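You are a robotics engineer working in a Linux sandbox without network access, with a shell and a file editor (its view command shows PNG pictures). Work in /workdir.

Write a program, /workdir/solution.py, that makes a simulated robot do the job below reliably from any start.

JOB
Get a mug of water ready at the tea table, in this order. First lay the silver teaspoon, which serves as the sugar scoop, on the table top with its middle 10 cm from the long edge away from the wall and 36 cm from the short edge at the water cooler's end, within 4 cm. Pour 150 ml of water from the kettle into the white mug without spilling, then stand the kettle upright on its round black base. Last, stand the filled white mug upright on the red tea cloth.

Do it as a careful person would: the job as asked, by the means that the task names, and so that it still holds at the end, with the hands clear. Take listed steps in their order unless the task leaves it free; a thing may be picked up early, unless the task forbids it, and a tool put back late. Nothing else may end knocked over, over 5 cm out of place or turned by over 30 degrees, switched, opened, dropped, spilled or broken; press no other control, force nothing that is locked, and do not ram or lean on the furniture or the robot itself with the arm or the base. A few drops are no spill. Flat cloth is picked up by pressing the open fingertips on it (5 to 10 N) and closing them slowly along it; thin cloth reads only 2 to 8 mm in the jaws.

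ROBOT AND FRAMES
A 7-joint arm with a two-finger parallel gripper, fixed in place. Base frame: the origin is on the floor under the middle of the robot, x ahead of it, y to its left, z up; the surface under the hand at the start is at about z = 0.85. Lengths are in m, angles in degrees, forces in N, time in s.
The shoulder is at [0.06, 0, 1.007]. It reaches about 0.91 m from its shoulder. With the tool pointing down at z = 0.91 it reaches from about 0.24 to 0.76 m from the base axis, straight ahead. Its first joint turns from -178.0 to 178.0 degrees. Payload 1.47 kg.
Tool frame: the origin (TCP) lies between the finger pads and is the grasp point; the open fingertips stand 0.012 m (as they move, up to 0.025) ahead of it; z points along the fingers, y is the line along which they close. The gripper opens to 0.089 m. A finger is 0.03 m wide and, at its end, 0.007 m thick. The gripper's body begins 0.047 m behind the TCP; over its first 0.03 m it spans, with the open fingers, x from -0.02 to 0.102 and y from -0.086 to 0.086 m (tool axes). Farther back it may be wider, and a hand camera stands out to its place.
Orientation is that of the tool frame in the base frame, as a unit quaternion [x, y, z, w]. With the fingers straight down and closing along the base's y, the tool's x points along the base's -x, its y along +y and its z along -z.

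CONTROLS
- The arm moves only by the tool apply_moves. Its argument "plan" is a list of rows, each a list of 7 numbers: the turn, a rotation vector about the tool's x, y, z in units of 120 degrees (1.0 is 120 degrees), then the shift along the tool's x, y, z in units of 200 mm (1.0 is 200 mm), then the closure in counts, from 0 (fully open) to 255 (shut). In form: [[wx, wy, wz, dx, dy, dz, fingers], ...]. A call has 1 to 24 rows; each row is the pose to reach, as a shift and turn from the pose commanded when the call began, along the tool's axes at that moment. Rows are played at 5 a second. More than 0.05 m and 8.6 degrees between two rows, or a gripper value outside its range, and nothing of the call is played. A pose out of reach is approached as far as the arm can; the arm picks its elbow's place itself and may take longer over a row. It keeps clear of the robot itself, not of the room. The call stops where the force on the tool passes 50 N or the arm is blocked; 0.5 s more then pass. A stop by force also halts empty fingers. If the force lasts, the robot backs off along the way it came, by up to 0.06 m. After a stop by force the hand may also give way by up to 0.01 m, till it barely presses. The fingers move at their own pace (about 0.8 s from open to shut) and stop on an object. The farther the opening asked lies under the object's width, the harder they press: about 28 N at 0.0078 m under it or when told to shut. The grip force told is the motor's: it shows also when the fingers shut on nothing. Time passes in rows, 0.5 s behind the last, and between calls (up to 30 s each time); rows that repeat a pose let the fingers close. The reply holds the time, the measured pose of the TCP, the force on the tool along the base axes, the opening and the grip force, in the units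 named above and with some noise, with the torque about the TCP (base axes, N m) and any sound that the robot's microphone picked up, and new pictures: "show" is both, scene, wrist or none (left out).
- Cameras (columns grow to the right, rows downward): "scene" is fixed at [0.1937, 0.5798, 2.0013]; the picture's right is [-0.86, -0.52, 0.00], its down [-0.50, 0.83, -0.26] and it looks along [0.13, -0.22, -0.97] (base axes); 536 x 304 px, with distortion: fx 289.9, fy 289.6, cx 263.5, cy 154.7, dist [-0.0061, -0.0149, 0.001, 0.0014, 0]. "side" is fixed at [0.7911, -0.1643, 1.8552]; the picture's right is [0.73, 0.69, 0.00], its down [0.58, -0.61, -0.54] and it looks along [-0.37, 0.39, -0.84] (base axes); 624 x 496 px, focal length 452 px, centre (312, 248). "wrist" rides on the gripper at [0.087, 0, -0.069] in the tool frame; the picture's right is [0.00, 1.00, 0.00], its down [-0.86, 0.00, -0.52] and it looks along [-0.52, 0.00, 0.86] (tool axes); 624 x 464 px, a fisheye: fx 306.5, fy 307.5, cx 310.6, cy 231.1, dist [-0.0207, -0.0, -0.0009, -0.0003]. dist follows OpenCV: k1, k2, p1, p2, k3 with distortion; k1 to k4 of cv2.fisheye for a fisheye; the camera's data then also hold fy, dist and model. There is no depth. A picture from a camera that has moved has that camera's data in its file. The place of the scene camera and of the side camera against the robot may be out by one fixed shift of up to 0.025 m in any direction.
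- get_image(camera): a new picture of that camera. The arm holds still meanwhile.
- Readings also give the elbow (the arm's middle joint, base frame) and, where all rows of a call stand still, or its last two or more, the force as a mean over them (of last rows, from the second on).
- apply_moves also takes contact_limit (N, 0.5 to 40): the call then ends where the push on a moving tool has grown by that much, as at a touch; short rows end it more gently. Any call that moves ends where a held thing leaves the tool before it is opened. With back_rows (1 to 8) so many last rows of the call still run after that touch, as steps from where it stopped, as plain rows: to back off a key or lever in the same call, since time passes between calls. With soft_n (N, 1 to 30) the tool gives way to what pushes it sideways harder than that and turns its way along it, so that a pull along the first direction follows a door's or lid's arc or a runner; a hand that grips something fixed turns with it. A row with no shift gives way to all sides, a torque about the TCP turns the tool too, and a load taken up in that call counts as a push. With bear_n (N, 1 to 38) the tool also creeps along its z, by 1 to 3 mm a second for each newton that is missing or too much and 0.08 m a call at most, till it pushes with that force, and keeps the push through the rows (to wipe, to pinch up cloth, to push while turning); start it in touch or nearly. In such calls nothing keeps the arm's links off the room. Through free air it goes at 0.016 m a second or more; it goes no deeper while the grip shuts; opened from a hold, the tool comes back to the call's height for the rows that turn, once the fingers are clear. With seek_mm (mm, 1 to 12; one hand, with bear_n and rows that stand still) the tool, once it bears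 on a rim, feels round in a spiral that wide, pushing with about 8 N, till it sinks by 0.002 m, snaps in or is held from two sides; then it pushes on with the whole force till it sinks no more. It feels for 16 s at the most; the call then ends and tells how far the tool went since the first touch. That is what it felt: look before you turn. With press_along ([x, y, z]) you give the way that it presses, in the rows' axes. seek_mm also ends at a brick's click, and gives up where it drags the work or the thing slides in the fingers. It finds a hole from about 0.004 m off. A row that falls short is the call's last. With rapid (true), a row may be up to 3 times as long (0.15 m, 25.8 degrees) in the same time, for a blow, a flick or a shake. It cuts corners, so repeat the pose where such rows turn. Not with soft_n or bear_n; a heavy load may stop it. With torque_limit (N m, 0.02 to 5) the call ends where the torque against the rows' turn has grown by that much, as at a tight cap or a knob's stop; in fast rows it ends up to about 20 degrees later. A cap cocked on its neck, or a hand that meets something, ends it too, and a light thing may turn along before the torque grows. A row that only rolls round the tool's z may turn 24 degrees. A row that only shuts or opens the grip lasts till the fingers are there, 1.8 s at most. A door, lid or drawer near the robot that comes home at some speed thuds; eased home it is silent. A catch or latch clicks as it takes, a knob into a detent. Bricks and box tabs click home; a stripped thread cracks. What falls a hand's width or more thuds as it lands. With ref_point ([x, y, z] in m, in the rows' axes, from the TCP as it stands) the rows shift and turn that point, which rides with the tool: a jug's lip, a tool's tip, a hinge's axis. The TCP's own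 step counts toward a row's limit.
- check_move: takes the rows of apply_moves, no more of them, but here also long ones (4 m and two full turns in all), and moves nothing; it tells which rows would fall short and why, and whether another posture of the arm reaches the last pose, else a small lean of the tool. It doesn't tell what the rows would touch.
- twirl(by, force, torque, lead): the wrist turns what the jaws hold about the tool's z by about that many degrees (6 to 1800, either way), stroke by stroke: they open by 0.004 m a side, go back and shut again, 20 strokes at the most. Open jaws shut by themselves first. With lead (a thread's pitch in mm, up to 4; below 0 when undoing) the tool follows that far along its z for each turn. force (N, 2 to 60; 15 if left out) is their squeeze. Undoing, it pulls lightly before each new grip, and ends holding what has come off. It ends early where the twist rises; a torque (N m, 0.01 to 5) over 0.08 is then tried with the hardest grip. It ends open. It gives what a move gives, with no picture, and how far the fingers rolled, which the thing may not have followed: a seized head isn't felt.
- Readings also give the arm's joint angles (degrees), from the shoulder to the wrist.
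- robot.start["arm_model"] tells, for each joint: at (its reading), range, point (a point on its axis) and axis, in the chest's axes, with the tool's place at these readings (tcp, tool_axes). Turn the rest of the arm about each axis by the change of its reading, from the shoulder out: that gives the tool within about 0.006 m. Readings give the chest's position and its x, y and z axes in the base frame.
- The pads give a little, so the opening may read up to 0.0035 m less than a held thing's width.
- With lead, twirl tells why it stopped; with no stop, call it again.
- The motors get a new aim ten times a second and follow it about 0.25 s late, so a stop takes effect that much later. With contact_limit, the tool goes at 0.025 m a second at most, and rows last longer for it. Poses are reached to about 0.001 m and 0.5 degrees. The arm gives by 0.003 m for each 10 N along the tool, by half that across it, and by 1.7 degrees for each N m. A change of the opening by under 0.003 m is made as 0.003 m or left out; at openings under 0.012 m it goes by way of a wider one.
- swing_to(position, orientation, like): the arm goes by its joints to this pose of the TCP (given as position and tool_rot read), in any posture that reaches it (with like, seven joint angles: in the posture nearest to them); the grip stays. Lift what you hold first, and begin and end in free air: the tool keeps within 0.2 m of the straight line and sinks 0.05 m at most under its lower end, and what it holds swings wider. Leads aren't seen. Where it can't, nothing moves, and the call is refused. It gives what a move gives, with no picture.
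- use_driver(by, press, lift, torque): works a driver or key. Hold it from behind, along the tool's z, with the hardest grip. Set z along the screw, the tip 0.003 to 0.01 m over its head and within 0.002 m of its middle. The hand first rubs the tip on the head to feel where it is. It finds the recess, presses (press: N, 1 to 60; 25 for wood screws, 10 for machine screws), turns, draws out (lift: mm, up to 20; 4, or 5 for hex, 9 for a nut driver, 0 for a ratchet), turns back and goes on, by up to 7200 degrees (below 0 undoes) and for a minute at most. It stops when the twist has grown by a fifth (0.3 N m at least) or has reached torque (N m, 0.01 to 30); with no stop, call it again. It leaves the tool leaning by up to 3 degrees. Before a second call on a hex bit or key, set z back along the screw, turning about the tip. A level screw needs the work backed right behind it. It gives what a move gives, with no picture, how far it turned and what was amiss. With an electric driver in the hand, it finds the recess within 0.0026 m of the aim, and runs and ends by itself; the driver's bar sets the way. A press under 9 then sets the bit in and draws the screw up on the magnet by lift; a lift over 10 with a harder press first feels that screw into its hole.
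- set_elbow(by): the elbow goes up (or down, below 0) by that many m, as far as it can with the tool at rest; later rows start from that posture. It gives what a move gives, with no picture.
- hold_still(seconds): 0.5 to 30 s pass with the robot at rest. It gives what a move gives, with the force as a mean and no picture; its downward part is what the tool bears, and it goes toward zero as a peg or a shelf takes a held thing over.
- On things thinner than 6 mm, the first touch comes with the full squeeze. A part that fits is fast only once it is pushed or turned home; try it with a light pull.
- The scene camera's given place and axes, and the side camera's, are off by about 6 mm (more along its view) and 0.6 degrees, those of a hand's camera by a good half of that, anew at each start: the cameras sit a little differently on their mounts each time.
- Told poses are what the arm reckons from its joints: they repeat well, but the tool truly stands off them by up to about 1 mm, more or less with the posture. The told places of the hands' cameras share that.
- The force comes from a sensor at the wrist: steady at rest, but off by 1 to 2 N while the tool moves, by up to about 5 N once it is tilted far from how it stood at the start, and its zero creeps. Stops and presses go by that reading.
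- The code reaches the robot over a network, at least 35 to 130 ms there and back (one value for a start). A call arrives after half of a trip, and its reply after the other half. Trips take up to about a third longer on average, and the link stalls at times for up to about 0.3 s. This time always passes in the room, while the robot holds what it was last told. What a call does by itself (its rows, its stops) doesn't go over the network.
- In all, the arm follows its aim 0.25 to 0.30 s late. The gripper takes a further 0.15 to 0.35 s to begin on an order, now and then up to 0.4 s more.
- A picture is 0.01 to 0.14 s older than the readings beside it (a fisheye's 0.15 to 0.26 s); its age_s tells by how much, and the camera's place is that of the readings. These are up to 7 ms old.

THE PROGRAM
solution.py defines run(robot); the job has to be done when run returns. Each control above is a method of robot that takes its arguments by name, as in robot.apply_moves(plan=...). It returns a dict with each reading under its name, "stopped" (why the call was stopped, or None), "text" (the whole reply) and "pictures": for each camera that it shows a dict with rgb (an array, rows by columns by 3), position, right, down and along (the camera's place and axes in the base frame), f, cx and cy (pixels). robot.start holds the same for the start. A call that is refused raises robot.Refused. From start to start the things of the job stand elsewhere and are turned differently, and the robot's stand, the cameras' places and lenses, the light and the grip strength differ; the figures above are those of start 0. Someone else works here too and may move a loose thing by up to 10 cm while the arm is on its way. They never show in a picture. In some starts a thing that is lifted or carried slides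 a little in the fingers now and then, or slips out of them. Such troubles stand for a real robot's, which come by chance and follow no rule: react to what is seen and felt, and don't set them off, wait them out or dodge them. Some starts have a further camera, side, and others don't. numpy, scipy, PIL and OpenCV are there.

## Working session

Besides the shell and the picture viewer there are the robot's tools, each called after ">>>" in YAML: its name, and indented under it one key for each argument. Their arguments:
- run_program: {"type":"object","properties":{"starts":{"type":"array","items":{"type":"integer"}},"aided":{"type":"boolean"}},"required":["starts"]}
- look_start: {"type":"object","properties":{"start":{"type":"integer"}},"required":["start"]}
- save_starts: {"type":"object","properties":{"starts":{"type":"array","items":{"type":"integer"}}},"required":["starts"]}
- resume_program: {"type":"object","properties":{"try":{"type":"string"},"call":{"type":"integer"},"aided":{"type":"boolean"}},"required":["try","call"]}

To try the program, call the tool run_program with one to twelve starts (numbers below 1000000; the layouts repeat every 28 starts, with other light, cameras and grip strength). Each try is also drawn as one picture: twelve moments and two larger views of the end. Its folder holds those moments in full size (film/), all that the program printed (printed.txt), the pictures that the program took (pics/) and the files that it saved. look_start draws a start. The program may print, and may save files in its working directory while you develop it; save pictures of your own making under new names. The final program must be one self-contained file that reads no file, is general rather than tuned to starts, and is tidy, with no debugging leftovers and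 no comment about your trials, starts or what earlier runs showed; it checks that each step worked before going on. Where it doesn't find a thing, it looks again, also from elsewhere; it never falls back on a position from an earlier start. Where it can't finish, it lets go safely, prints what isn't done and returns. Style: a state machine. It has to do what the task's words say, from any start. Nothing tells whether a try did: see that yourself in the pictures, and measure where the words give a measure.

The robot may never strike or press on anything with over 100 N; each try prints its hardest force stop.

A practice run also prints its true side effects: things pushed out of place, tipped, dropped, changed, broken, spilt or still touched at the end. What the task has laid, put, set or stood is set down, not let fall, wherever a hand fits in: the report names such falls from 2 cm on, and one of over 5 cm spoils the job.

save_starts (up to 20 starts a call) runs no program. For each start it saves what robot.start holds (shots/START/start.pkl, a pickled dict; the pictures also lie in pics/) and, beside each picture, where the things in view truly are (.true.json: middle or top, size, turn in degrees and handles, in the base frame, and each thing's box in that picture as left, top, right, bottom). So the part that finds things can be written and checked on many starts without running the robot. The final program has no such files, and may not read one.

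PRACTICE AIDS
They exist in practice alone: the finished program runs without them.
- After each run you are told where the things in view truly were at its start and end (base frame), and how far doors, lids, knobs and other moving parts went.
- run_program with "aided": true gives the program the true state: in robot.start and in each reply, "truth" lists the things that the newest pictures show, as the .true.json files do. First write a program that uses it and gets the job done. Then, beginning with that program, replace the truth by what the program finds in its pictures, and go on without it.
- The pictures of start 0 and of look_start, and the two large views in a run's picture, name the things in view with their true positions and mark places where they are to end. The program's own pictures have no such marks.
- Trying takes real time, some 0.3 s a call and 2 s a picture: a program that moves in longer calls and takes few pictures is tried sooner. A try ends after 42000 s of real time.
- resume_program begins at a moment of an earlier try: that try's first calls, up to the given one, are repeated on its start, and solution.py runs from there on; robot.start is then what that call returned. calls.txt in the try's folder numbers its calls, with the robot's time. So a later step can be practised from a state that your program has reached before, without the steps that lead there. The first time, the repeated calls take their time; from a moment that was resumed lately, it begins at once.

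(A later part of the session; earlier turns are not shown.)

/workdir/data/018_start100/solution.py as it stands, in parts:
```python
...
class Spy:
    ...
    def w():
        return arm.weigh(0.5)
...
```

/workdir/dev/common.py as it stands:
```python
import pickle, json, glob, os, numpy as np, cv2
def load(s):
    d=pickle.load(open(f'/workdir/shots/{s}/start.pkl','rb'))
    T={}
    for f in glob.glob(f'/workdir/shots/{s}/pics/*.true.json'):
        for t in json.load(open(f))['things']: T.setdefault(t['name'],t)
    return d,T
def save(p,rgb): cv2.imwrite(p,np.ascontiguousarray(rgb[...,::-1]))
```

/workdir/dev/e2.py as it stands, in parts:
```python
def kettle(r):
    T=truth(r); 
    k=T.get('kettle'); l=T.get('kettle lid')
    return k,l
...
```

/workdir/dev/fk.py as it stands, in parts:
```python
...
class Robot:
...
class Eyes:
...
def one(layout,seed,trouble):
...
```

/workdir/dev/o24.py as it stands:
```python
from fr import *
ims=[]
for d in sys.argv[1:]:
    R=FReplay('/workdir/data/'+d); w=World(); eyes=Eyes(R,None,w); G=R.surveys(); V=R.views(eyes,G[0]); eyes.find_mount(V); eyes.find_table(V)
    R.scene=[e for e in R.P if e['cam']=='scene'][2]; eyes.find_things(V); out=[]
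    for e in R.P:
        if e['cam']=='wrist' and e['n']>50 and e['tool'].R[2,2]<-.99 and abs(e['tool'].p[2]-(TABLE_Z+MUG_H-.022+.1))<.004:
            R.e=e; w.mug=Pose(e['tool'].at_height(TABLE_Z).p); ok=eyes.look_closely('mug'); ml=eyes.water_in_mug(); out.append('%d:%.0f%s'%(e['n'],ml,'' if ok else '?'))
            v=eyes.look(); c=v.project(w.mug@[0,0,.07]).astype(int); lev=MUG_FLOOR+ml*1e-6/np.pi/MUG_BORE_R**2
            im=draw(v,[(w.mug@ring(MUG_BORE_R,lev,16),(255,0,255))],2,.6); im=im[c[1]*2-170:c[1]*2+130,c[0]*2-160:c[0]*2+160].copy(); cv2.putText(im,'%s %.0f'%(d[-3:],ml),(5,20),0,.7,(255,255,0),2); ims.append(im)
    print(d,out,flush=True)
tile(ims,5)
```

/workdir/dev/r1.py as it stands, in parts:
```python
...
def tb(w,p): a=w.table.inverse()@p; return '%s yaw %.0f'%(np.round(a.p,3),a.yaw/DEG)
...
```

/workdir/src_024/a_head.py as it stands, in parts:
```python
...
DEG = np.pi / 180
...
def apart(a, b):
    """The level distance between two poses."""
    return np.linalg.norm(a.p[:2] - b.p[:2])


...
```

```bash
cd /workdir/dev; export OMP_NUM_THREADS=1 OPENBLAS_NUM_THREADS=1; cat > fk3.py <<'E'
import fk,sys
from fk import *
l=int(sys.argv[1]); fk.VERB=True
fk.Eyes.water_in_mug=lambda s: fk.RB.inmug-float(sys.argv[2])
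old=fk.Robot.check
def check(s):
    b=s.least[0]; old(s)
    if s.least[0]<min(b,0.002): print('        kettle',tb(s.w,s.w.kettle),'tilt %.0f'%(s.w.kettle.tilt/DEG),'from base %.0f mm'%(1000*apart(s.w.kettle,s.w.base)))
fk.Robot.check=check
fk.one(l,l,0)
E
(timeout 300 python3 fk3.py 1 16 > fa.txt 2>&1 & timeout 300 python3 fk3.py 13 30 > fb.txt 2>&1; wait); cat fa.txt fb.txt | cut -c1-170; sed -n '/^def parts/,/^if __name__/p' r1.py
```

```text
>> survey 0
>> take_spoon 7
>> lay_spoon 12
>> survey 17
>> take_kettle 24 kettle [-0.11   0.119  0.   ] yaw -90 mug [ 0.111 -0.071  0.   ] yaw -90 base [-0.365  0.02   0.   ] yaw -16
     ! swing
>> pour 35
>> seat_kettle 59
>> survey 65
>> take_mug 72
>> survey 73
>> take_kettle 79 kettle [-0.366  0.019  0.016] yaw -75 mug [ 0.111 -0.071  0.   ] yaw -90 base [-0.365  0.02   0.   ] yaw -16
      tight 85 kettle min -0.026 ball 58/123 at [-0.361  0.082 -0.002] own 0.327 slack 46 sag 5
        kettle [-0.366  0.005  0.006] yaw -76 tilt 6 from base 15 mm
      tight 85 kettle min -0.026 ball 58/123 at [-0.361  0.082 -0.002] own 0.327 slack 46 sag 5
        kettle [-0.366  0.005  0.006] yaw -76 tilt 6 from base 15 mm
      tight 85 kettle min -0.026 ball 58/123 at [-0.361  0.082 -0.002] own 0.327 slack 46 sag 5
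        kettle [-0.366  0.005  0.006] yaw -76 tilt 6 from base 15 mm
>> pour 88
>> seat_kettle 114
>> survey 120
>> take_mug 127
>> set_mug 131
>> survey 136
Done, with about 147 ml of water in the mug.
1 1 ok  163ml least -26 take_kettle n 144 t 262 cpu 29  ['swing'] 
>> survey 0
>> take_spoon 7
>> lay_spoon 12
>> survey 17
>> take_kettle 24 kettle [-0.181  0.069  0.   ] yaw 90 mug [ 0.062 -0.109  0.   ] yaw -90 base [-0.38   0.086  0.   ] yaw 79
>> make_room 24
>> survey 34
>> take_kettle 41 kettle [-0.182  0.069  0.   ] yaw 60 mug [ 0.062 -0.109  0.   ] yaw -90 base [-0.38   0.086  0.   ] yaw 79
     ! swing
>> pour 52
>> seat_kettle 70
>> survey 77
>> take_mug 84
>> survey 85
>> take_kettle 91 kettle [-0.38   0.085  0.016] yaw 30 mug [ 0.062 -0.109  0.   ] yaw -90 base [-0.38   0.086  0.   ] yaw 79
      tight 97 kettle min -0.041 ball 58/123 at [-0.426  0.072 -0.017] own 0.332 slack 27 sag 10
        kettle [-0.353  0.092 -0.003] yaw 34 tilt 10 from base 28 mm
      tight 97 kettle min -0.041 ball 58/123 at [-0.426  0.072 -0.017] own 0.332 slack 27 sag 10
        kettle [-0.353  0.092 -0.003] yaw 34 tilt 10 from base 28 mm
>> pour 100
>> seat_kettle 116
>> survey 123
>> take_mug 134
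>> set_mug 138
>> survey 143
Done, with about 157 ml of water in the mug.
13 13 FAIL 187ml least -41 take_kettle n 149 t 297 cpu 25 room ['swing'] 
def parts(P,q,balls,ob):
    p,R,joints,directions=P.kin.forward(q[None]); hand=(p[:,None]+balls[:,:3]@R.transpose(0,2,1))[0]
    along=directions[0,4]*np.sign(directions[0,4]@(joints[0,3]-joints[0,5])); fore=joints[0,5]+FOREARM[:,:1]*along
    C=np.vstack([hand,fore,joints[0,3]]); r=np.r_[balls[:,3],FOREARM[:,1],ELBOW_R]
    g=ob.clearance(C[:,None],r[:,None]); i=g.argmin()
    return 'min %.3f ball %d/%d at %s own %.3f slack %.0f'%(g[i],i,len(hand),np.round(ob.to_table@C[i],3),np.linalg.norm((hand-P.kin.shoulder)[:,:2],axis=1).min()-0.14,P.kin.slack(q[None])[0]/DEG)
def tb(w,p): a=w.table.inverse()@p; return '%s yaw %.0f'%(np.round(a.p,3),a.yaw/DEG)
if __name__=='__main__':
```

```bash
cd /workdir; cp solution.py data/solution_025.py; rm -rf src_025; cp -r src src_025; md5sum solution.py; df -h /workdir | tail -1
```

```text
457c094fd81cca81be231b15aaa880e0  solution.py
/dev/vda        252G  6.0G   76G   8% /
```

>>> run_program:
  starts: [168,169,175,177,186,195,200,204,206,213,216,219]

```text
start 168: the program ran to its end; ended at 362 s after 173 calls; force stops 0; side effects: none; picture: runs/025_start168/film.png
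truly, at the start (base frame, m): teaspoon middle [0.461, 0.24, 0.951], turned -135.0 degrees; tea table top top [0.499, 0.357, 0.85], turned -45.0 degrees; kettle middle [0.42, 0.512, 0.948], turned -135.0 degrees; mug middle [0.448, 0.227, 0.897], turned -135.0 degrees; kettle base middle [0.284, 0.694, 0.861], turned -130.0 degrees; tea cloth middle [0.646, 0.078, 0.851], its own corners [[0.502, 0.089, 0.851], [0.656, -0.063, 0.851], [0.784, 0.064, 0.851], [0.63, 0.216, 0.851]], 100% lying open
truly, at the end (base frame, m): teaspoon middle [0.34, 0.342, 0.857], turned -135.0 degrees; tea table top top [0.499, 0.357, 0.85], turned -45.0 degrees; kettle middle [0.274, 0.668, 0.964], turned -118.0 degrees; mug middle [0.638, 0.068, 0.898], turned -135.0 degrees; kettle base middle [0.284, 0.694, 0.861], turned -130.0 degrees; tea cloth middle [0.646, 0.078, 0.851], its own corners [[0.502, 0.089, 0.851], [0.656, -0.063, 0.851], [0.784, 0.064, 0.851], [0.63, 0.216, 0.851]], 100% lying open; kettle lid middle [0.288, 0.692, 1.065], turned to -0.0 degrees (shut 0.0, open 82.0)
truly, parts that move: kettle lid turns from 0 (shut) to 82 (open) degrees: -0 at the start, -0 to -0 on the way, -0 at the end; kettle switch turns from 0 (shut) to 14 (open) degrees: -0 at the start, -0 to -0 on the way, 0 at the end; water cooler cold paddle turns from 0 (shut) to 22 (open) degrees: -0 at the start, -0 to -0 on the way, -0 at the end
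Done, with about 158 ml of water in the mug.

start 169: the program ran to its end; ended at 234 s after 103 calls; force stops 0; side effects: none; picture: runs/025_start169/film.png
truly, at the start (base frame, m): teaspoon middle [0.562, 0.193, 0.951], turned -135.0 degrees; tea table top top [0.534, 0.322, 0.85], turned -45.0 degrees; kettle middle [0.521, 0.464, 0.948], turned -135.0 degrees; mug middle [0.549, 0.18, 0.897], turned -135.0 degrees; kettle base middle [0.29, 0.594, 0.861], turned -61.0 degrees; tea cloth middle [0.682, 0.042, 0.851], its own corners [[0.537, 0.054, 0.851], [0.692, -0.098, 0.851], [0.82, 0.028, 0.851], [0.665, 0.181, 0.851]], 100% lying open
truly, at the end (base frame, m): teaspoon middle [0.375, 0.302, 0.857], turned -167.0 degrees; tea table top top [0.534, 0.322, 0.85], turned -45.0 degrees; kettle middle [0.276, 0.569, 0.964], turned -122.0 degrees; mug middle [0.675, 0.03, 0.898], turned -135.0 degrees; kettle base middle [0.29, 0.594, 0.861], turned -61.0 degrees; tea cloth middle [0.682, 0.042, 0.851], its own corners [[0.537, 0.054, 0.851], [0.692, -0.098, 0.851], [0.82, 0.028, 0.851], [0.665, 0.181, 0.851]], 100% lying open; kettle lid middle [0.291, 0.593, 1.065], turned to -0.0 degrees (shut 0.0, open 82.0)
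truly, parts that move: kettle lid turns from 0 (shut) to 82 (open) degrees: -0 at the start, -0 to -0 on the way, -0 at the end; kettle switch turns from 0 (shut) to 14 (open) degrees: -0 at the start, -0 to -0 on the way, 0 at the end
Done, with about 152 ml of water in the mug.

start 175: the program ran to its end; ended at 255 s after 115 calls; force stops 0; side effects: none; picture: runs/025_start175/film.png
truly, at the start (base frame, m): teaspoon middle [0.538, 0.234, 0.951], turned -135.0 degrees; tea table top top [0.569, 0.357, 0.85], turned -45.0 degrees; kettle middle [0.497, 0.505, 0.948], turned -135.0 degrees; mug middle [0.525, 0.221, 0.897], turned -135.0 degrees; kettle base middle [0.344, 0.646, 0.861], turned -45.0 degrees; tea cloth middle [0.717, 0.078, 0.851], its own corners [[0.573, 0.089, 0.851], [0.727, -0.063, 0.851], [0.855, 0.064, 0.851], [0.701, 0.216, 0.851]], 100% lying open
truly, at the end (base frame, m): teaspoon middle [0.411, 0.339, 0.857], turned -150.0 degrees; tea table top top [0.569, 0.357, 0.85], turned -45.0 degrees; kettle middle [0.332, 0.622, 0.964], turned -120.0 degrees; mug middle [0.711, 0.065, 0.898], turned -135.0 degrees; kettle base middle [0.344, 0.646, 0.861], turned -45.0 degrees; tea cloth middle [0.717, 0.078, 0.851], its own corners [[0.573, 0.089, 0.851], [0.727, -0.063, 0.851], [0.855, 0.064, 0.851], [0.701, 0.216, 0.851]], 100% lying open; kettle lid middle [0.346, 0.646, 1.065], turned to -0.0 degrees (shut 0.0, open 82.0)
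truly, parts that move: kettle lid turns from 0 (shut) to 82 (open) degrees: -0 at the start, -0 to -0 on the way, -0 at the end; kettle switch turns from 0 (shut) to 14 (open) degrees: -0 at the start, -0 to -0 on the way, 0 at the end; water cooler cold paddle turns from 0 (shut) to 22 (open) degrees: -0 at the start, -0 to -0 on the way, -0 at the end
Done, with about 151 ml of water in the mug.

start 177: the program ran to its end; ended at 237 s after 108 calls; force stops 0; side effects: none; picture: runs/025_start177/film.png
truly, at the start (base frame, m): teaspoon middle [0.471, 0.172, 0.951], turned -135.0 degrees; tea table top top [0.498, 0.357, 0.85], turned -45.0 degrees; kettle middle [0.43, 0.444, 0.948], turned -135.0 degrees; mug middle [0.458, 0.159, 0.897], turned -135.0 degrees; kettle base middle [0.191, 0.567, 0.861], turned -153.0 degrees; tea cloth middle [0.646, 0.078, 0.851], its own corners [[0.502, 0.089, 0.851], [0.656, -0.063, 0.851], [0.784, 0.064, 0.851], [0.63, 0.216, 0.851]], 100% lying open; kettle lid middle [0.45, 0.463, 1.049], turned to -0.0 degrees (shut 0.0, open 82.0)
truly, at the end (base frame, m): teaspoon middle [0.328, 0.334, 0.857], turned -180.0 degrees; tea table top top [0.498, 0.357, 0.85], turned -45.0 degrees; kettle middle [0.17, 0.551, 0.964], turned -138.0 degrees; mug middle [0.638, 0.067, 0.898], turned -135.0 degrees; kettle base middle [0.191, 0.568, 0.861], turned -153.0 degrees; tea cloth middle [0.646, 0.078, 0.851], its own corners [[0.502, 0.089, 0.851], [0.656, -0.063, 0.851], [0.784, 0.064, 0.851], [0.63, 0.216, 0.851]], 100% lying open; kettle lid middle [0.191, 0.57, 1.065], turned to -0.0 degrees (shut 0.0, open 82.0)
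truly, parts that move: kettle lid turns from 0 (shut) to 82 (open) degrees: -0 at the start, -0 to -0 on the way, -0 at the end; kettle switch turns from 0 (shut) to 14 (open) degrees: -0 at the start, -0 to -0 on the way, 0 at the end; water cooler cold paddle turns from 0 (shut) to 22 (open) degrees: -0 at the start, -0 to -0 on the way, -0 at the end
Done, with about 143 ml of water in the mug.

start 186: the program ran to its end; ended at 241 s after 108 calls; force stops 0; side effects: none; picture: runs/025_start186/film.png
truly, at the start (base frame, m): teaspoon middle [0.435, 0.137, 0.951], turned -135.0 degrees; tea table top top [0.463, 0.322, 0.85], turned -45.0 degrees; kettle middle [0.394, 0.408, 0.948], turned -135.0 degrees; mug middle [0.422, 0.124, 0.897], turned -135.0 degrees; kettle base middle [0.156, 0.559, 0.861], turned -55.0 degrees; tea cloth middle [0.611, 0.042, 0.851], its own corners [[0.467, 0.054, 0.851], [0.621, -0.098, 0.851], [0.749, 0.028, 0.851], [0.595, 0.181, 0.851]], 100% lying open
truly, at the end (base frame, m): teaspoon middle [0.303, 0.305, 0.857], turned 179.0 degrees; tea table top top [0.463, 0.322, 0.85], turned -45.0 degrees; kettle middle [0.146, 0.535, 0.964], turned -118.0 degrees; mug middle [0.603, 0.029, 0.898], turned -136.0 degrees; kettle base middle [0.157, 0.56, 0.861], turned -55.0 degrees; tea cloth middle [0.611, 0.042, 0.851], its own corners [[0.467, 0.054, 0.851], [0.621, -0.098, 0.851], [0.749, 0.028, 0.851], [0.595, 0.181, 0.851]], 100% lying open; kettle lid middle [0.16, 0.559, 1.065], turned to -0.0 degrees (shut 0.0, open 82.0); kettle switch middle [0.049, 0.558, 0.888], turned to 0.0 degrees (shut 0.0, open 14.0)
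truly, parts that move: kettle lid turns from 0 (shut) to 82 (open) degrees: -0 at the start, -0 to -0 on the way, -0 at the end; kettle switch turns from 0 (shut) to 14 (open) degrees: -0 at the start, -0 to -0 on the way, 0 at the end
Done, with about 147 ml of water in the mug.

start 195: the program ran to its end; ended at 247 s after 110 calls; force stops 0; side effects: none; picture: runs/025_start195/film.png
truly, at the start (base frame, m): teaspoon middle [0.418, 0.282, 0.951], turned -135.0 degrees; tea table top top [0.463, 0.393, 0.85], turned -45.0 degrees; kettle middle [0.377, 0.554, 0.948], turned -135.0 degrees; mug middle [0.405, 0.27, 0.897], turned -135.0 degrees; kettle base middle [0.224, 0.695, 0.861], turned -45.0 degrees; tea cloth middle [0.611, 0.113, 0.851], its own corners [[0.467, 0.124, 0.851], [0.621, -0.028, 0.851], [0.749, 0.099, 0.851], [0.595, 0.251, 0.851]], 100% lying open
truly, at the end (base frame, m): teaspoon middle [0.305, 0.375, 0.857], turned -136.0 degrees; tea table top top [0.463, 0.393, 0.85], turned -45.0 degrees; kettle middle [0.216, 0.669, 0.964], turned -107.0 degrees; mug middle [0.603, 0.103, 0.898], turned -135.0 degrees; kettle base middle [0.224, 0.695, 0.861], turned -45.0 degrees; tea cloth middle [0.611, 0.113, 0.851], its own corners [[0.467, 0.124, 0.851], [0.621, -0.028, 0.851], [0.749, 0.099, 0.851], [0.595, 0.251, 0.851]], 100% lying open; kettle lid middle [0.225, 0.695, 1.065], turned to -0.0 degrees (shut 0.0, open 82.0)
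truly, parts that move: kettle lid turns from 0 (shut) to 82 (open) degrees: -0 at the start, -0 to -0 on the way, -0 at the end; kettle switch turns from 0 (shut) to 14 (open) degrees: -0 at the start, -0 to -0 on the way, 0 at the end
Done, with about 147 ml of water in the mug.

start 200: the program ran to its end; ended at 347 s after 161 calls; force stops 0; side effects: none; picture: runs/025_start200/film.png
truly, at the start (base frame, m): teaspoon middle [0.527, 0.229, 0.951], turned -135.0 degrees; tea table top top [0.498, 0.357, 0.85], turned -45.0 degrees; kettle middle [0.486, 0.5, 0.948], turned -135.0 degrees; mug middle [0.514, 0.216, 0.897], turned -135.0 degrees; kettle base middle [0.318, 0.696, 0.861], turned -84.0 degrees; tea cloth middle [0.646, 0.078, 0.851], its own corners [[0.502, 0.089, 0.851], [0.656, -0.063, 0.851], [0.784, 0.064, 0.851], [0.63, 0.216, 0.851]], 100% lying open
truly, at the end (base frame, m): teaspoon middle [0.339, 0.339, 0.857], turned -164.0 degrees; tea table top top [0.498, 0.357, 0.85], turned -45.0 degrees; kettle middle [0.305, 0.669, 0.964], turned -123.0 degrees; mug middle [0.638, 0.068, 0.898], turned -136.0 degrees; kettle base middle [0.318, 0.696, 0.861], turned -84.0 degrees; tea cloth middle [0.646, 0.078, 0.851], its own corners [[0.502, 0.089, 0.851], [0.656, -0.063, 0.851], [0.784, 0.064, 0.851], [0.63, 0.216, 0.851]], 100% lying open; kettle lid middle [0.321, 0.692, 1.065], turned to -0.0 degrees (shut 0.0, open 82.0)
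truly, parts that move: kettle lid turns from 0 (shut) to 82 (open) degrees: -0 at the start, -0 to -0 on the way, -0 at the end; kettle switch turns from 0 (shut) to 14 (open) degrees: -0 at the start, -0 to -0 on the way, 0 at the end
Done, with about 160 ml of water in the mug.

start 204: the program ran to its end; ended at 235 s after 108 calls; force stops 0; side effects: none; picture: runs/025_start204/film.png
truly, at the start (base frame, m): teaspoon middle [0.442, 0.144, 0.951], turned -135.0 degrees; tea table top top [0.463, 0.322, 0.85], turned -45.0 degrees; kettle middle [0.401, 0.416, 0.948], turned -135.0 degrees; mug middle [0.429, 0.131, 0.897], turned -135.0 degrees; kettle base middle [0.146, 0.506, 0.861], turned -4.0 degrees; tea cloth middle [0.611, 0.042, 0.851], its own corners [[0.467, 0.054, 0.851], [0.621, -0.098, 0.851], [0.749, 0.028, 0.851], [0.595, 0.181, 0.851]], 100% lying open; kettle lid middle [0.421, 0.435, 1.049], turned to -0.0 degrees (shut 0.0, open 82.0); kettle switch middle [0.316, 0.467, 0.872], turned to -0.0 degrees (shut 0.0, open 14.0)
truly, at the end (base frame, m): teaspoon middle [0.303, 0.306, 0.857], turned 180.0 degrees; tea table top top [0.463, 0.322, 0.85], turned -45.0 degrees; kettle middle [0.155, 0.481, 0.964], turned -77.0 degrees; mug middle [0.603, 0.033, 0.898], turned -135.0 degrees; kettle base middle [0.146, 0.506, 0.861], turned -4.0 degrees; tea cloth middle [0.611, 0.042, 0.851], its own corners [[0.467, 0.054, 0.851], [0.621, -0.098, 0.851], [0.749, 0.028, 0.851], [0.595, 0.181, 0.851]], 100% lying open; kettle lid middle [0.149, 0.508, 1.065], turned to -0.0 degrees (shut 0.0, open 82.0); kettle switch middle [0.066, 0.436, 0.888], turned to 0.0 degrees (shut 0.0, open 14.0)
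truly, parts that move: kettle lid turns from 0 (shut) to 82 (open) degrees: -0 at the start, -0 to -0 on the way, -0 at the end; kettle switch turns from 0 (shut) to 14 (open) degrees: -0 at the start, -0 to -0 on the way, 0 at the end
Done, with about 146 ml of water in the mug.

start 206: the program ran to its end; ended at 236 s after 104 calls; force stops 0; side effects: none; picture: runs/025_start206/film.png
truly, at the start (base frame, m): teaspoon middle [0.442, 0.259, 0.951], turned -135.0 degrees; tea table top top [0.463, 0.393, 0.85], turned -45.0 degrees; kettle middle [0.401, 0.531, 0.948], turned -135.0 degrees; mug middle [0.429, 0.246, 0.897], turned -135.0 degrees; kettle base middle [0.315, 0.734, 0.861], turned 53.0 degrees; tea cloth middle [0.611, 0.113, 0.851], its own corners [[0.467, 0.124, 0.851], [0.621, -0.028, 0.851], [0.749, 0.099, 0.851], [0.595, 0.251, 0.851]], 100% lying open
truly, at the end (base frame, m): teaspoon middle [0.302, 0.377, 0.857], turned -148.0 degrees; tea table top top [0.463, 0.393, 0.85], turned -45.0 degrees; kettle middle [0.288, 0.729, 0.964], turned -163.0 degrees; mug middle [0.602, 0.105, 0.898], turned -135.0 degrees; kettle base middle [0.315, 0.734, 0.861], turned 53.0 degrees; tea cloth middle [0.611, 0.113, 0.851], its own corners [[0.467, 0.124, 0.851], [0.621, -0.028, 0.851], [0.749, 0.099, 0.851], [0.595, 0.251, 0.851]], 100% lying open; kettle lid middle [0.315, 0.737, 1.065], turned to -0.0 degrees (shut 0.0, open 82.0)
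truly, parts that move: kettle lid turns from 0 (shut) to 82 (open) degrees: -0 at the start, -0 to -0 on the way, -0 at the end; kettle switch turns from 0 (shut) to 14 (open) degrees: -0 at the start, -0 to -0 on the way, 0 at the end; water cooler cold paddle turns from 0 (shut) to 22 (open) degrees: -0 at the start, -0 to -0 on the way, -0 at the end
Done, with about 140 ml of water in the mug.

start 213: the program ran to its end; ended at 234 s after 104 calls; force stops 0; side effects: none; picture: runs/025_start213/film.png
truly, at the start (base frame, m): teaspoon middle [0.503, 0.197, 0.951], turned -135.0 degrees; tea table top top [0.534, 0.322, 0.85], turned -45.0 degrees; kettle middle [0.462, 0.469, 0.948], turned -135.0 degrees; mug middle [0.49, 0.185, 0.897], turned -135.0 degrees; kettle base middle [0.281, 0.624, 0.861], turned -133.0 degrees; tea cloth middle [0.682, 0.042, 0.851], its own corners [[0.537, 0.054, 0.851], [0.692, -0.099, 0.851], [0.82, 0.028, 0.851], [0.665, 0.181, 0.851]], 100% lying open; kettle lid middle [0.482, 0.489, 1.049], turned to -0.0 degrees (shut 0.0, open 82.0)
truly, at the end (base frame, m): teaspoon middle [0.373, 0.305, 0.857], turned -150.0 degrees; tea table top top [0.534, 0.322, 0.85], turned -45.0 degrees; kettle middle [0.274, 0.596, 0.964], turned -108.0 degrees; mug middle [0.673, 0.031, 0.898], turned -135.0 degrees; kettle base middle [0.281, 0.624, 0.861], turned -133.0 degrees; tea cloth middle [0.682, 0.042, 0.851], its own corners [[0.537, 0.054, 0.851], [0.692, -0.099, 0.851], [0.82, 0.028, 0.851], [0.665, 0.18, 0.851]], 100% lying open; kettle lid middle [0.283, 0.622, 1.065], turned to -0.0 degrees (shut 0.0, open 82.0)
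truly, parts that move: kettle lid turns from 0 (shut) to 82 (open) degrees: -0 at the start, -0 to -0 on the way, -0 at the end; kettle switch turns from 0 (shut) to 14 (open) degrees: -0 at the start, -0 to -0 on the way, 0 at the end; water cooler cold paddle turns from 0 (shut) to 22 (open) degrees: -0 at the start, -0 to -0 on the way, -0 at the end
Done, with about 150 ml of water in the mug.

start 216: the program ran to its end; ended at 371 s after 173 calls; force stops 0; side effects: none; picture: runs/025_start216/film.png
truly, at the start (base frame, m): teaspoon middle [0.509, 0.14, 0.951], turned -135.0 degrees; tea table top top [0.534, 0.322, 0.85], turned -45.0 degrees; kettle middle [0.468, 0.412, 0.948], turned -135.0 degrees; mug middle [0.496, 0.127, 0.897], turned -135.0 degrees; kettle base middle [0.235, 0.543, 0.861], turned 100.0 degrees; tea cloth middle [0.682, 0.042, 0.851], its own corners [[0.537, 0.054, 0.851], [0.692, -0.099, 0.851], [0.82, 0.028, 0.851], [0.665, 0.181, 0.851]], 100% lying open; kettle lid middle [0.489, 0.431, 1.049], turned to -0.0 degrees (shut 0.0, open 82.0); kettle switch middle [0.383, 0.463, 0.872], turned to -0.0 degrees (shut 0.0, open 14.0)
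truly, at the end (base frame, m): teaspoon middle [0.373, 0.304, 0.857], turned 180.0 degrees; tea table top top [0.534, 0.322, 0.85], turned -45.0 degrees; kettle middle [0.224, 0.518, 0.964], turned -120.0 degrees; mug middle [0.673, 0.033, 0.898], turned -135.0 degrees; kettle base middle [0.235, 0.543, 0.861], turned 100.0 degrees; tea cloth middle [0.682, 0.042, 0.851], its own corners [[0.537, 0.054, 0.851], [0.692, -0.099, 0.851], [0.82, 0.028, 0.851], [0.665, 0.18, 0.851]], 100% lying open; kettle lid middle [0.239, 0.542, 1.065], turned to -0.0 degrees (shut 0.0, open 82.0); kettle switch middle [0.129, 0.546, 0.888], turned to 0.0 degrees (shut 0.0, open 14.0)
truly, parts that move: kettle lid turns from 0 (shut) to 82 (open) degrees: -0 at the start, -0 to -0 on the way, -0 at the end; kettle switch turns from 0 (shut) to 14 (open) degrees: -0 at the start, -0 to -0 on the way, 0 at the end
Done, with about 156 ml of water in the mug.

start 219: the program ran to its end; ended at 229 s after 106 calls; force stops 0; side effects: none; picture: runs/025_start219/film.png
truly, at the start (base frame, m): teaspoon middle [0.451, 0.249, 0.951], turned -135.0 degrees; tea table top top [0.498, 0.357, 0.85], turned -45.0 degrees; kettle middle [0.411, 0.52, 0.948], turned -135.0 degrees; mug middle [0.438, 0.236, 0.897], turned -135.0 degrees; kettle base middle [0.253, 0.655, 0.861], turned -126.0 degrees; tea cloth middle [0.646, 0.078, 0.851], its own corners [[0.502, 0.089, 0.851], [0.656, -0.063, 0.851], [0.784, 0.064, 0.851], [0.63, 0.216, 0.851]], 100% lying open; kettle lid middle [0.431, 0.54, 1.049], turned to -0.0 degrees (shut 0.0, open 82.0)
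truly, at the end (base frame, m): teaspoon middle [0.338, 0.341, 0.857], turned -134.0 degrees; tea table top top [0.498, 0.357, 0.85], turned -45.0 degrees; kettle middle [0.243, 0.628, 0.964], turned -105.0 degrees; mug middle [0.635, 0.07, 0.898], turned -135.0 degrees; kettle base middle [0.253, 0.655, 0.861], turned -126.0 degrees; tea cloth middle [0.646, 0.078, 0.851], its own corners [[0.502, 0.089, 0.851], [0.656, -0.063, 0.851], [0.784, 0.064, 0.851], [0.63, 0.216, 0.851]], 100% lying open; kettle lid middle [0.251, 0.655, 1.065], turned to -0.0 degrees (shut 0.0, open 82.0)
truly, parts that move: kettle lid turns from 0 (shut) to 82 (open) degrees: -0 at the start, -0 to -0 on the way, -0 at the end; kettle switch turns from 0 (shut) to 14 (open) degrees: 0 at the start, 0 to 0 on the way, 0 at the end; water cooler cold paddle turns from 0 (shut) to 22 (open) degrees: -0 at the start, -0 to -0 on the way, -0 at the end
Done, with about 146 ml of water in the mug.
```

```bash
cd /workdir; cp -r runs/025_* data/; cat data/025_*/printed.txt; python3 - <<'E'
import numpy as np
R=np.array([[1,1],[-1,1]])/2**.5
D={168:((.34,.342),(.499,.357),(.274,.668,-118),(.284,.694),(.638,.068),(.646,.078)),
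169:((.375,.302),(.534,.322),(.276,.569,-122),(.29,.594),(.675,.03),(.682,.042)),
175:((.411,.339),(.569,.357),(.332,.622,-120),(.344,.646),(.711,.065),(.717,.078)),
177:((.328,.334),(.498,.357),(.17,.551,-138),(.191,.568),(.638,.067),(.646,.078)),
186:((.303,.305),(.463,.322),(.146,.535,-118),(.157,.56),(.603,.029),(.611,.042)),
195:((.305,.375),(.463,.393),(.216,.669,-107),(.224,.695),(.603,.103),(.611,.113)),
200:((.339,.339),(.498,.357),(.305,.669,-123),(.318,.696),(.638,.068),(.646,.078)),
204:((.303,.306),(.463,.322),(.155,.481,-77),(.146,.506),(.603,.033),(.611,.042)),
206:((.302,.377),(.463,.393),(.288,.729,-163),(.315,.734),(.602,.105),(.611,.113)),
213:((.373,.305),(.534,.322),(.274,.596,-108),(.281,.624),(.673,.031),(.682,.042)),
216:((.373,.304),(.534,.322),(.224,.518,-120),(.235,.543),(.673,.033),(.682,.042)),
219:((.338,.341),(.498,.357),(.243,.628,-105),(.253,.655),(.635,.07),(.646,.078))}
for s,(sp,t,k,b,m,c) in D.items():
    goal=np.array(t)+R@[-.1,-.125]; a=np.radians(k[2]); body=np.array(k[:2])-.0275*np.array([np.cos(a),np.sin(a)])
    print(s,'spoon %.0f mm'%(1e3*np.linalg.norm(sp-goal)),'kettle body %.0f mm'%(1e3*np.linalg.norm(body-b)),'mug %.0f mm'%(1e3*np.linalg.norm(np.subtract(m,c))))
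E
cd dev; export OMP_NUM_THREADS=1 OPENBLAS_NUM_THREADS=1; timeout 500 python3 o24.py $(cd ../data; ls -d 025_*); ls -la sheet.png
```

```text
Done, with about 158 ml of water in the mug.
Done, with about 152 ml of water in the mug.
Done, with about 151 ml of water in the mug.
Done, with about 143 ml of water in the mug.
Done, with about 147 ml of water in the mug.
Done, with about 147 ml of water in the mug.
Done, with about 160 ml of water in the mug.
Done, with about 146 ml of water in the mug.
Done, with about 140 ml of water in the mug.
Done, with about 150 ml of water in the mug.
Done, with about 156 ml of water in the mug.
Done, with about 146 ml of water in the mug.
168 spoon 3 mm kettle body 3 mm mug 13 mm
169 spoon 2 mm kettle body 2 mm mug 14 mm
175 spoon 1 mm kettle body 2 mm mug 14 mm
177 spoon 12 mm kettle body 2 mm mug 14 mm
186 spoon 1 mm kettle body 2 mm mug 15 mm
195 spoon 1 mm kettle body 0 mm mug 13 mm
200 spoon 0 mm kettle body 4 mm mug 13 mm
204 spoon 2 mm kettle body 3 mm mug 12 mm
206 spoon 3 mm kettle body 3 mm mug 12 mm
213 spoon 2 mm kettle body 2 mm mug 14 mm
216 spoon 2 mm kettle body 3 mm mug 13 mm
219 spoon 2 mm kettle body 3 mm mug 14 mm
025_start168 ['90:123', '91:123', '155:155', '156:159']
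025_start169 ['85:151', '86:152']
025_start175 ['98:151', '99:151']
025_start177 ['92:144', '93:145']
025_start186 ['92:147', '93:149']
025_start195 ['92:148', '93:149']
025_start200 ['92:158', '93:155', '110:163', '129:161', '146:163']
025_start204 ['90:154', '91:154']
025_start206 ['86:140', '87:139']
025_start213 ['88:152', '89:150']
025_start216 ['88:139', '89:139', '155:156', '156:157']
025_start219 ['88:145', '89:145']
-rw-r--r-- 1 agent agent 2716435 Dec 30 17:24 sheet.png
```

View /workdir/dev/sheet.png

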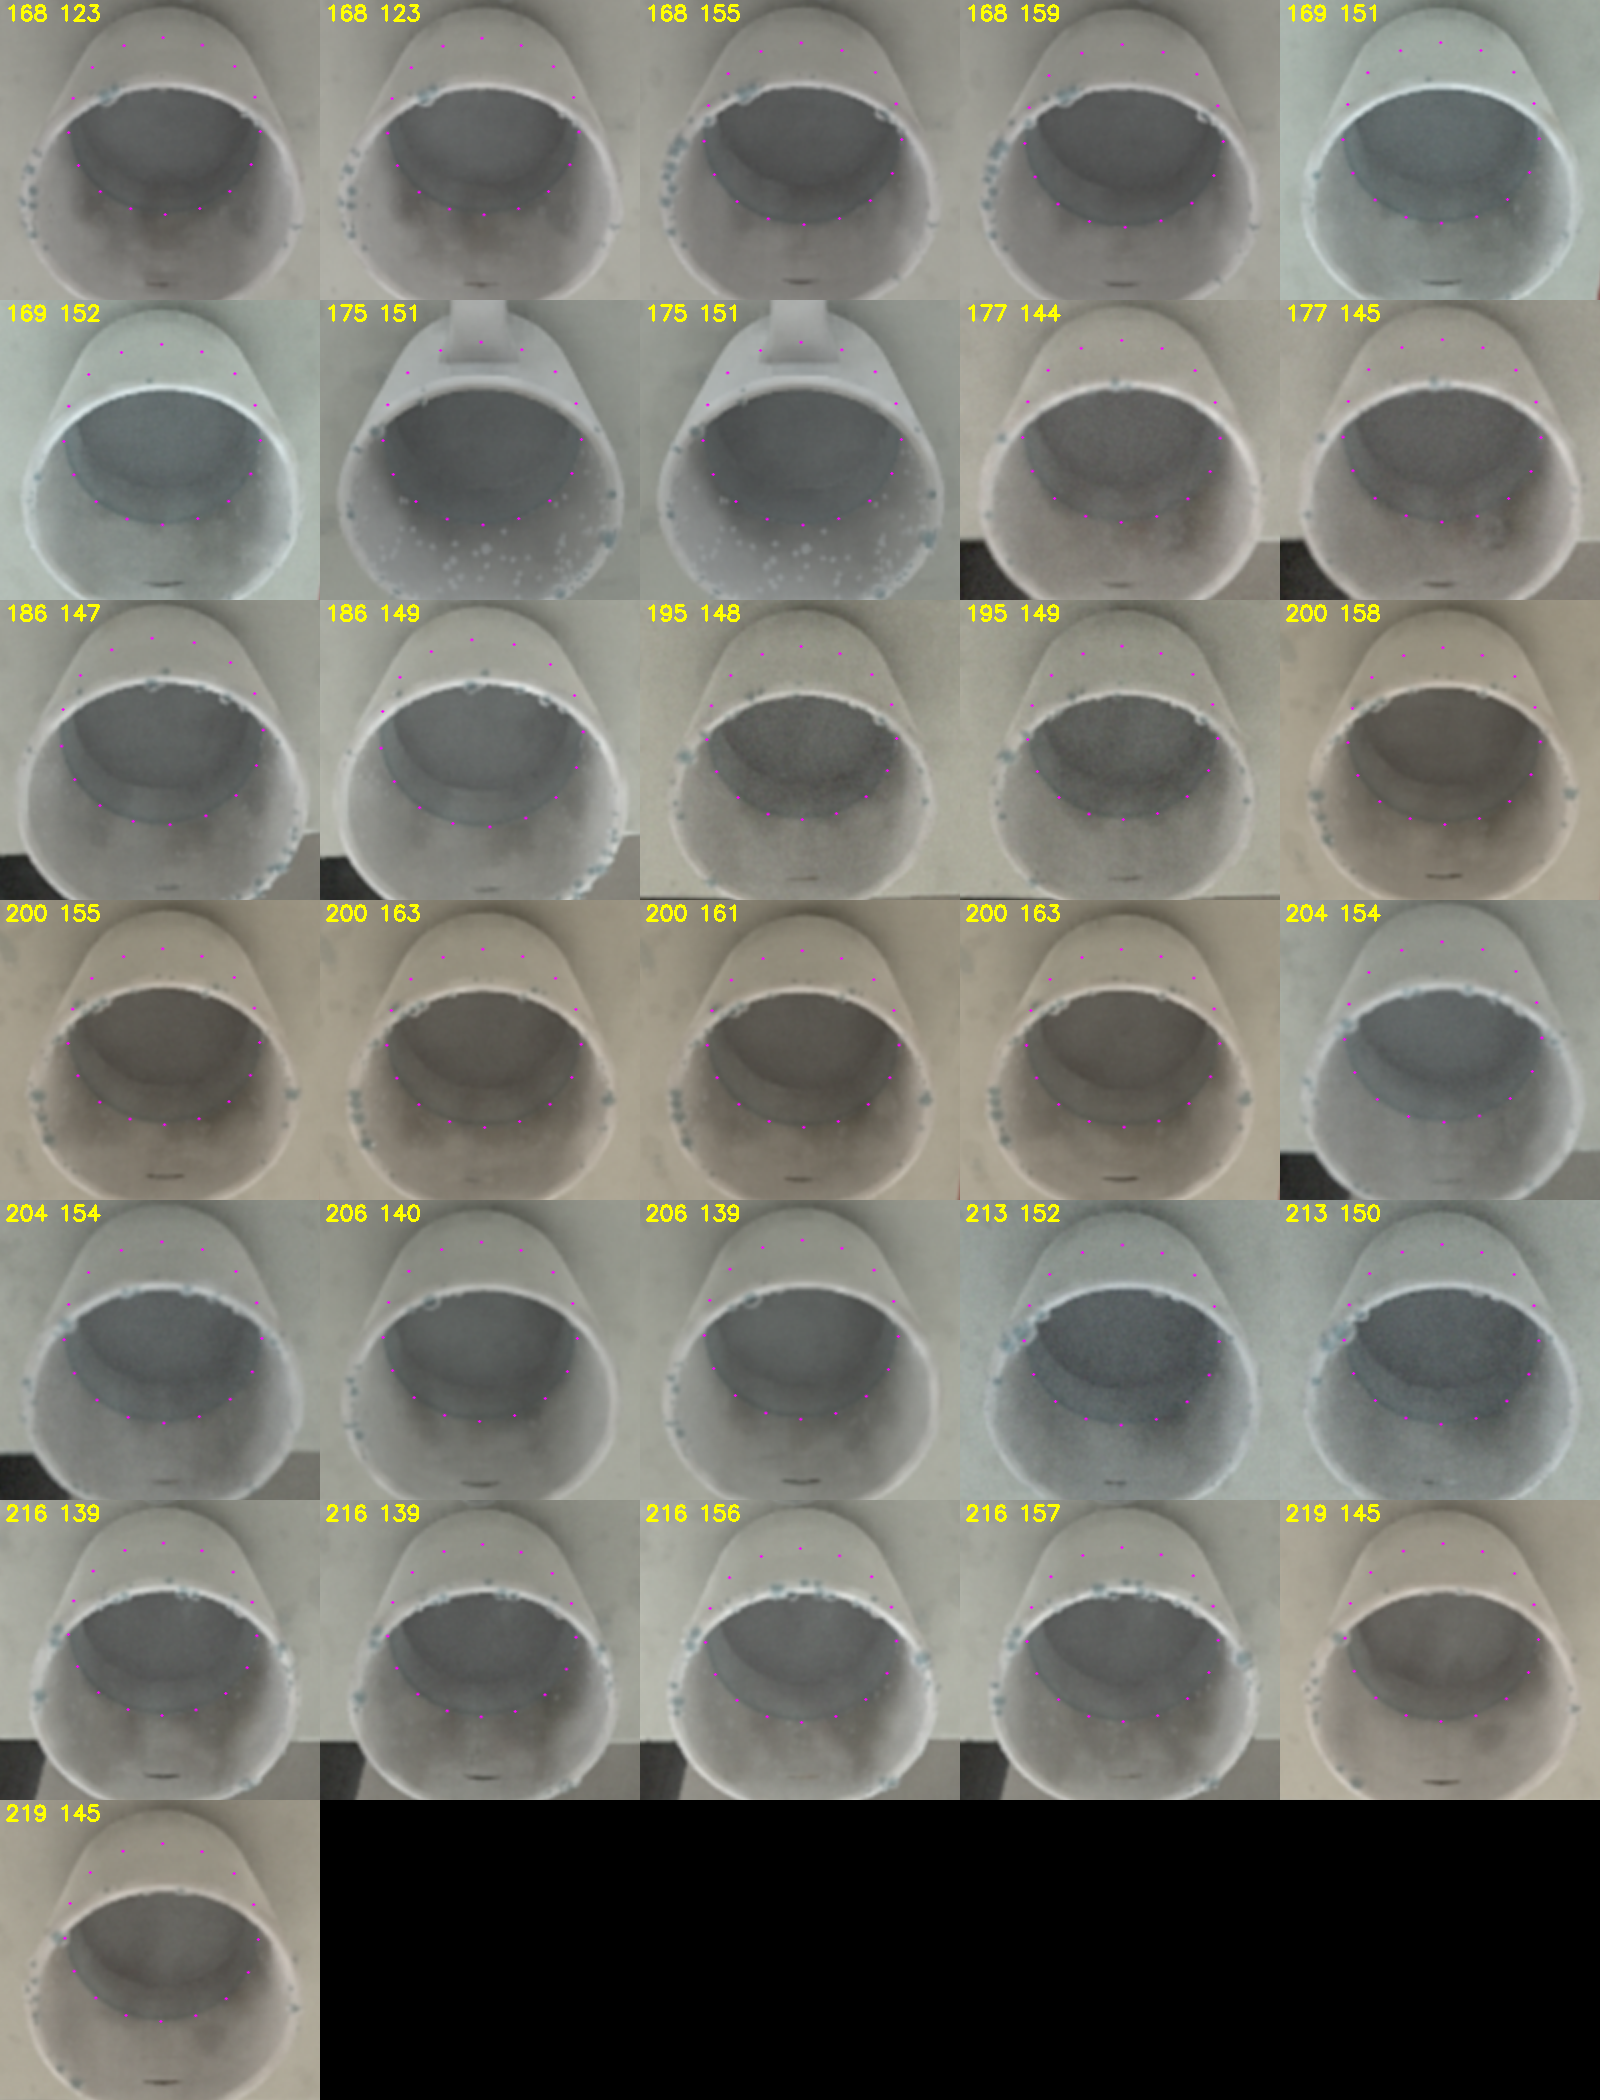

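```bash
cd /workdir; sed -n '88,165p' data/025_start200/calls.txt | cut -c1-150
```

```text
88 185.8 s get_image
89 188.4 s apply_moves
90 188.5 s get_image
91 196.7 s apply_moves
92 196.7 s get_image
93 196.9 s get_image
94 198.2 s apply_moves
95 203.0 s apply_moves
96 203.1 s get_image
97 205.8 s apply_moves
98 208.7 s apply_moves
99 209.7 s apply_moves
100 210.7 s apply_moves
101 212.9 s apply_moves
102 215.1 s apply_moves
103 217.9 s apply_moves
104 218.0 s get_image
105 220.6 s apply_moves
106 220.7 s get_image
107 223.3 s apply_moves
108 223.4 s get_image
109 232.5 s apply_moves
110 232.6 s get_image
111 233.9 s apply_moves
112 238.7 s apply_moves
113 238.9 s get_image
114 241.2 s apply_moves
115 244.6 s apply_moves
116 245.6 s apply_moves
117 246.7 s apply_moves
118 248.9 s apply_moves
119 251.1 s apply_moves
120 253.9 s apply_moves
121 254.0 s get_image
122 256.6 s apply_moves
123 256.7 s get_image
124 260.1 s apply_moves
125 262.8 s swing_to
126 265.8 s apply_moves
127 265.8 s get_image
128 275.0 s apply_moves
129 275.1 s get_image
130 276.4 s apply_moves
131 281.3 s apply_moves
132 281.3 s get_image
133 283.9 s apply_moves
134 287.5 s apply_moves
135 288.5 s apply_moves
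136 289.5 s apply_moves
137 291.7 s apply_moves
138 293.9 s apply_moves
139 296.8 s apply_moves
140 296.9 s get_image
141 299.4 s apply_moves
142 299.5 s get_image
143 302.1 s apply_moves
144 302.2 s get_image
145 311.4 s apply_moves
146 311.5 s get_image
147 312.8 s apply_moves
148 317.7 s apply_moves
149 317.7 s get_image
150 320.3 s apply_moves
151 323.1 s apply_moves
152 331.6 s apply_moves
153 334.3 s apply_moves
154 336.6 s apply_moves
155 338.8 s apply_moves
156 341.8 s apply_moves
157 341.9 s get_image
158 344.5 s apply_moves
159 344.6 s get_image
160 347.2 s apply_moves
161 347.3 s get_image
```

View /workdir/data/025_start200/film.png

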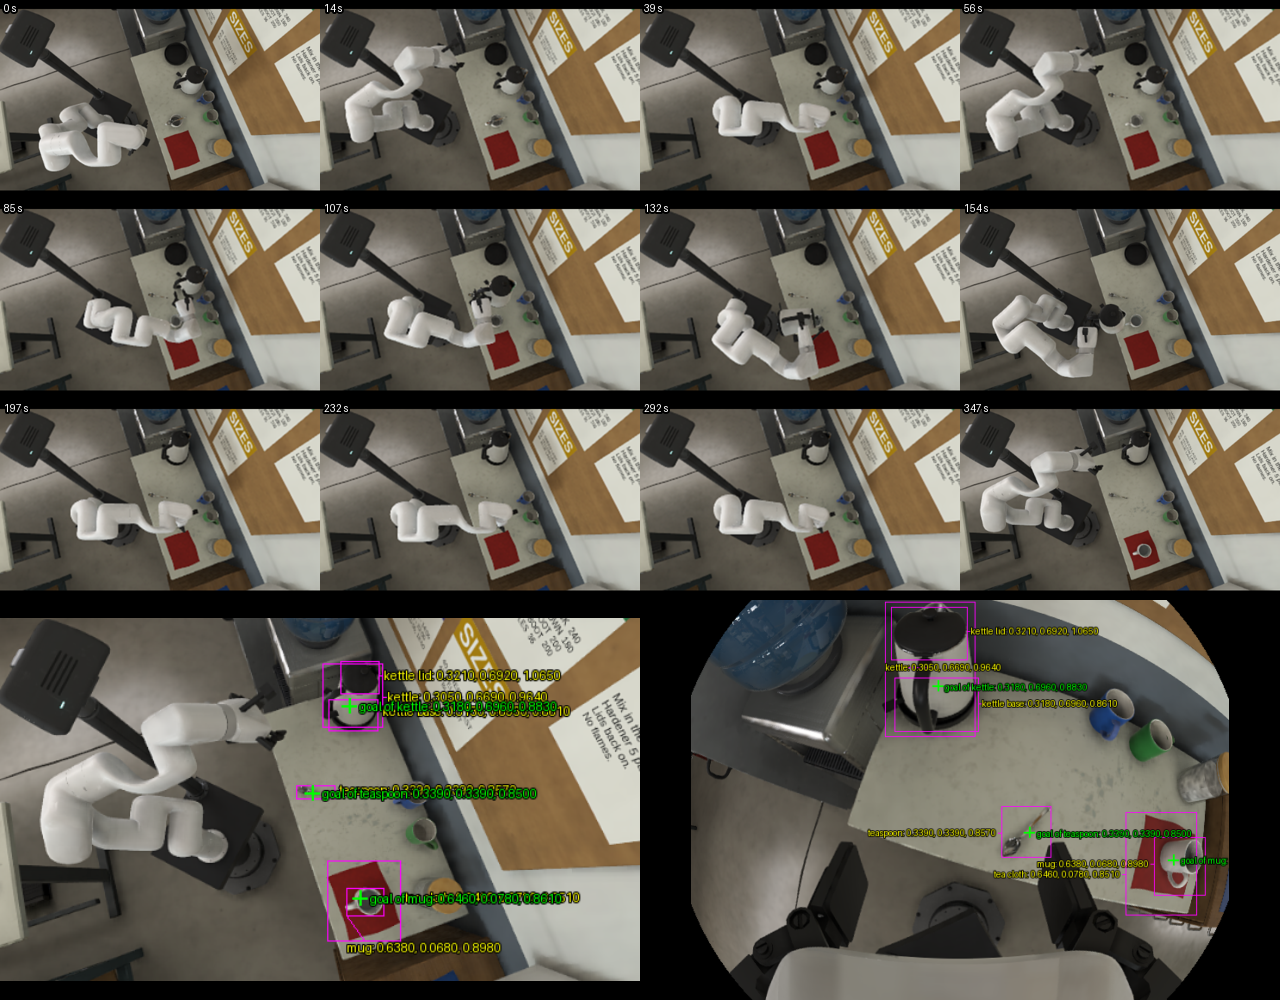

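```bash
cd /workdir; python3 - <<'E'
import glob,cv2,numpy as np
ims=[]
for d in sorted(glob.glob('data/025_*')):
    im=cv2.imread(sorted(glob.glob(d+'/film/*.png'))[-1]); im=cv2.resize(im,(536,304)); cv2.putText(im,d[-3:],(5,24),0,.8,(0,255,255),2); ims.append(im)
cv2.imwrite('dev/ends025.png',np.vstack([np.hstack(ims[i:i+3]) for i in range(0,12,3)]))
E
md5sum solution.py data/solution_025.py data/025_start219/solution.py; awk 'length>100' solution.py | wc -l; grep -n -i "open(\|pickle\|truth\|imwrite\|np.save\|np.load\|debug\|todo\|trial\|earlier run\|start [0-9]" solution.py; grep -n "print(" solution.py; python3 -m pyflakes solution.py 2>&1 | head -5
```

```text
457c094fd81cca81be231b15aaa880e0  solution.py
457c094fd81cca81be231b15aaa880e0  data/solution_025.py
457c094fd81cca81be231b15aaa880e0  data/025_start219/solution.py
0
1641:                print(f"{state.name}: {trouble}")
1903:            print(f"Done, with about {self.poured:.0f} ml of water in the mug.")
2002:            print(f"Not done: {words}.")
python3.13: No module named pyflakes
```

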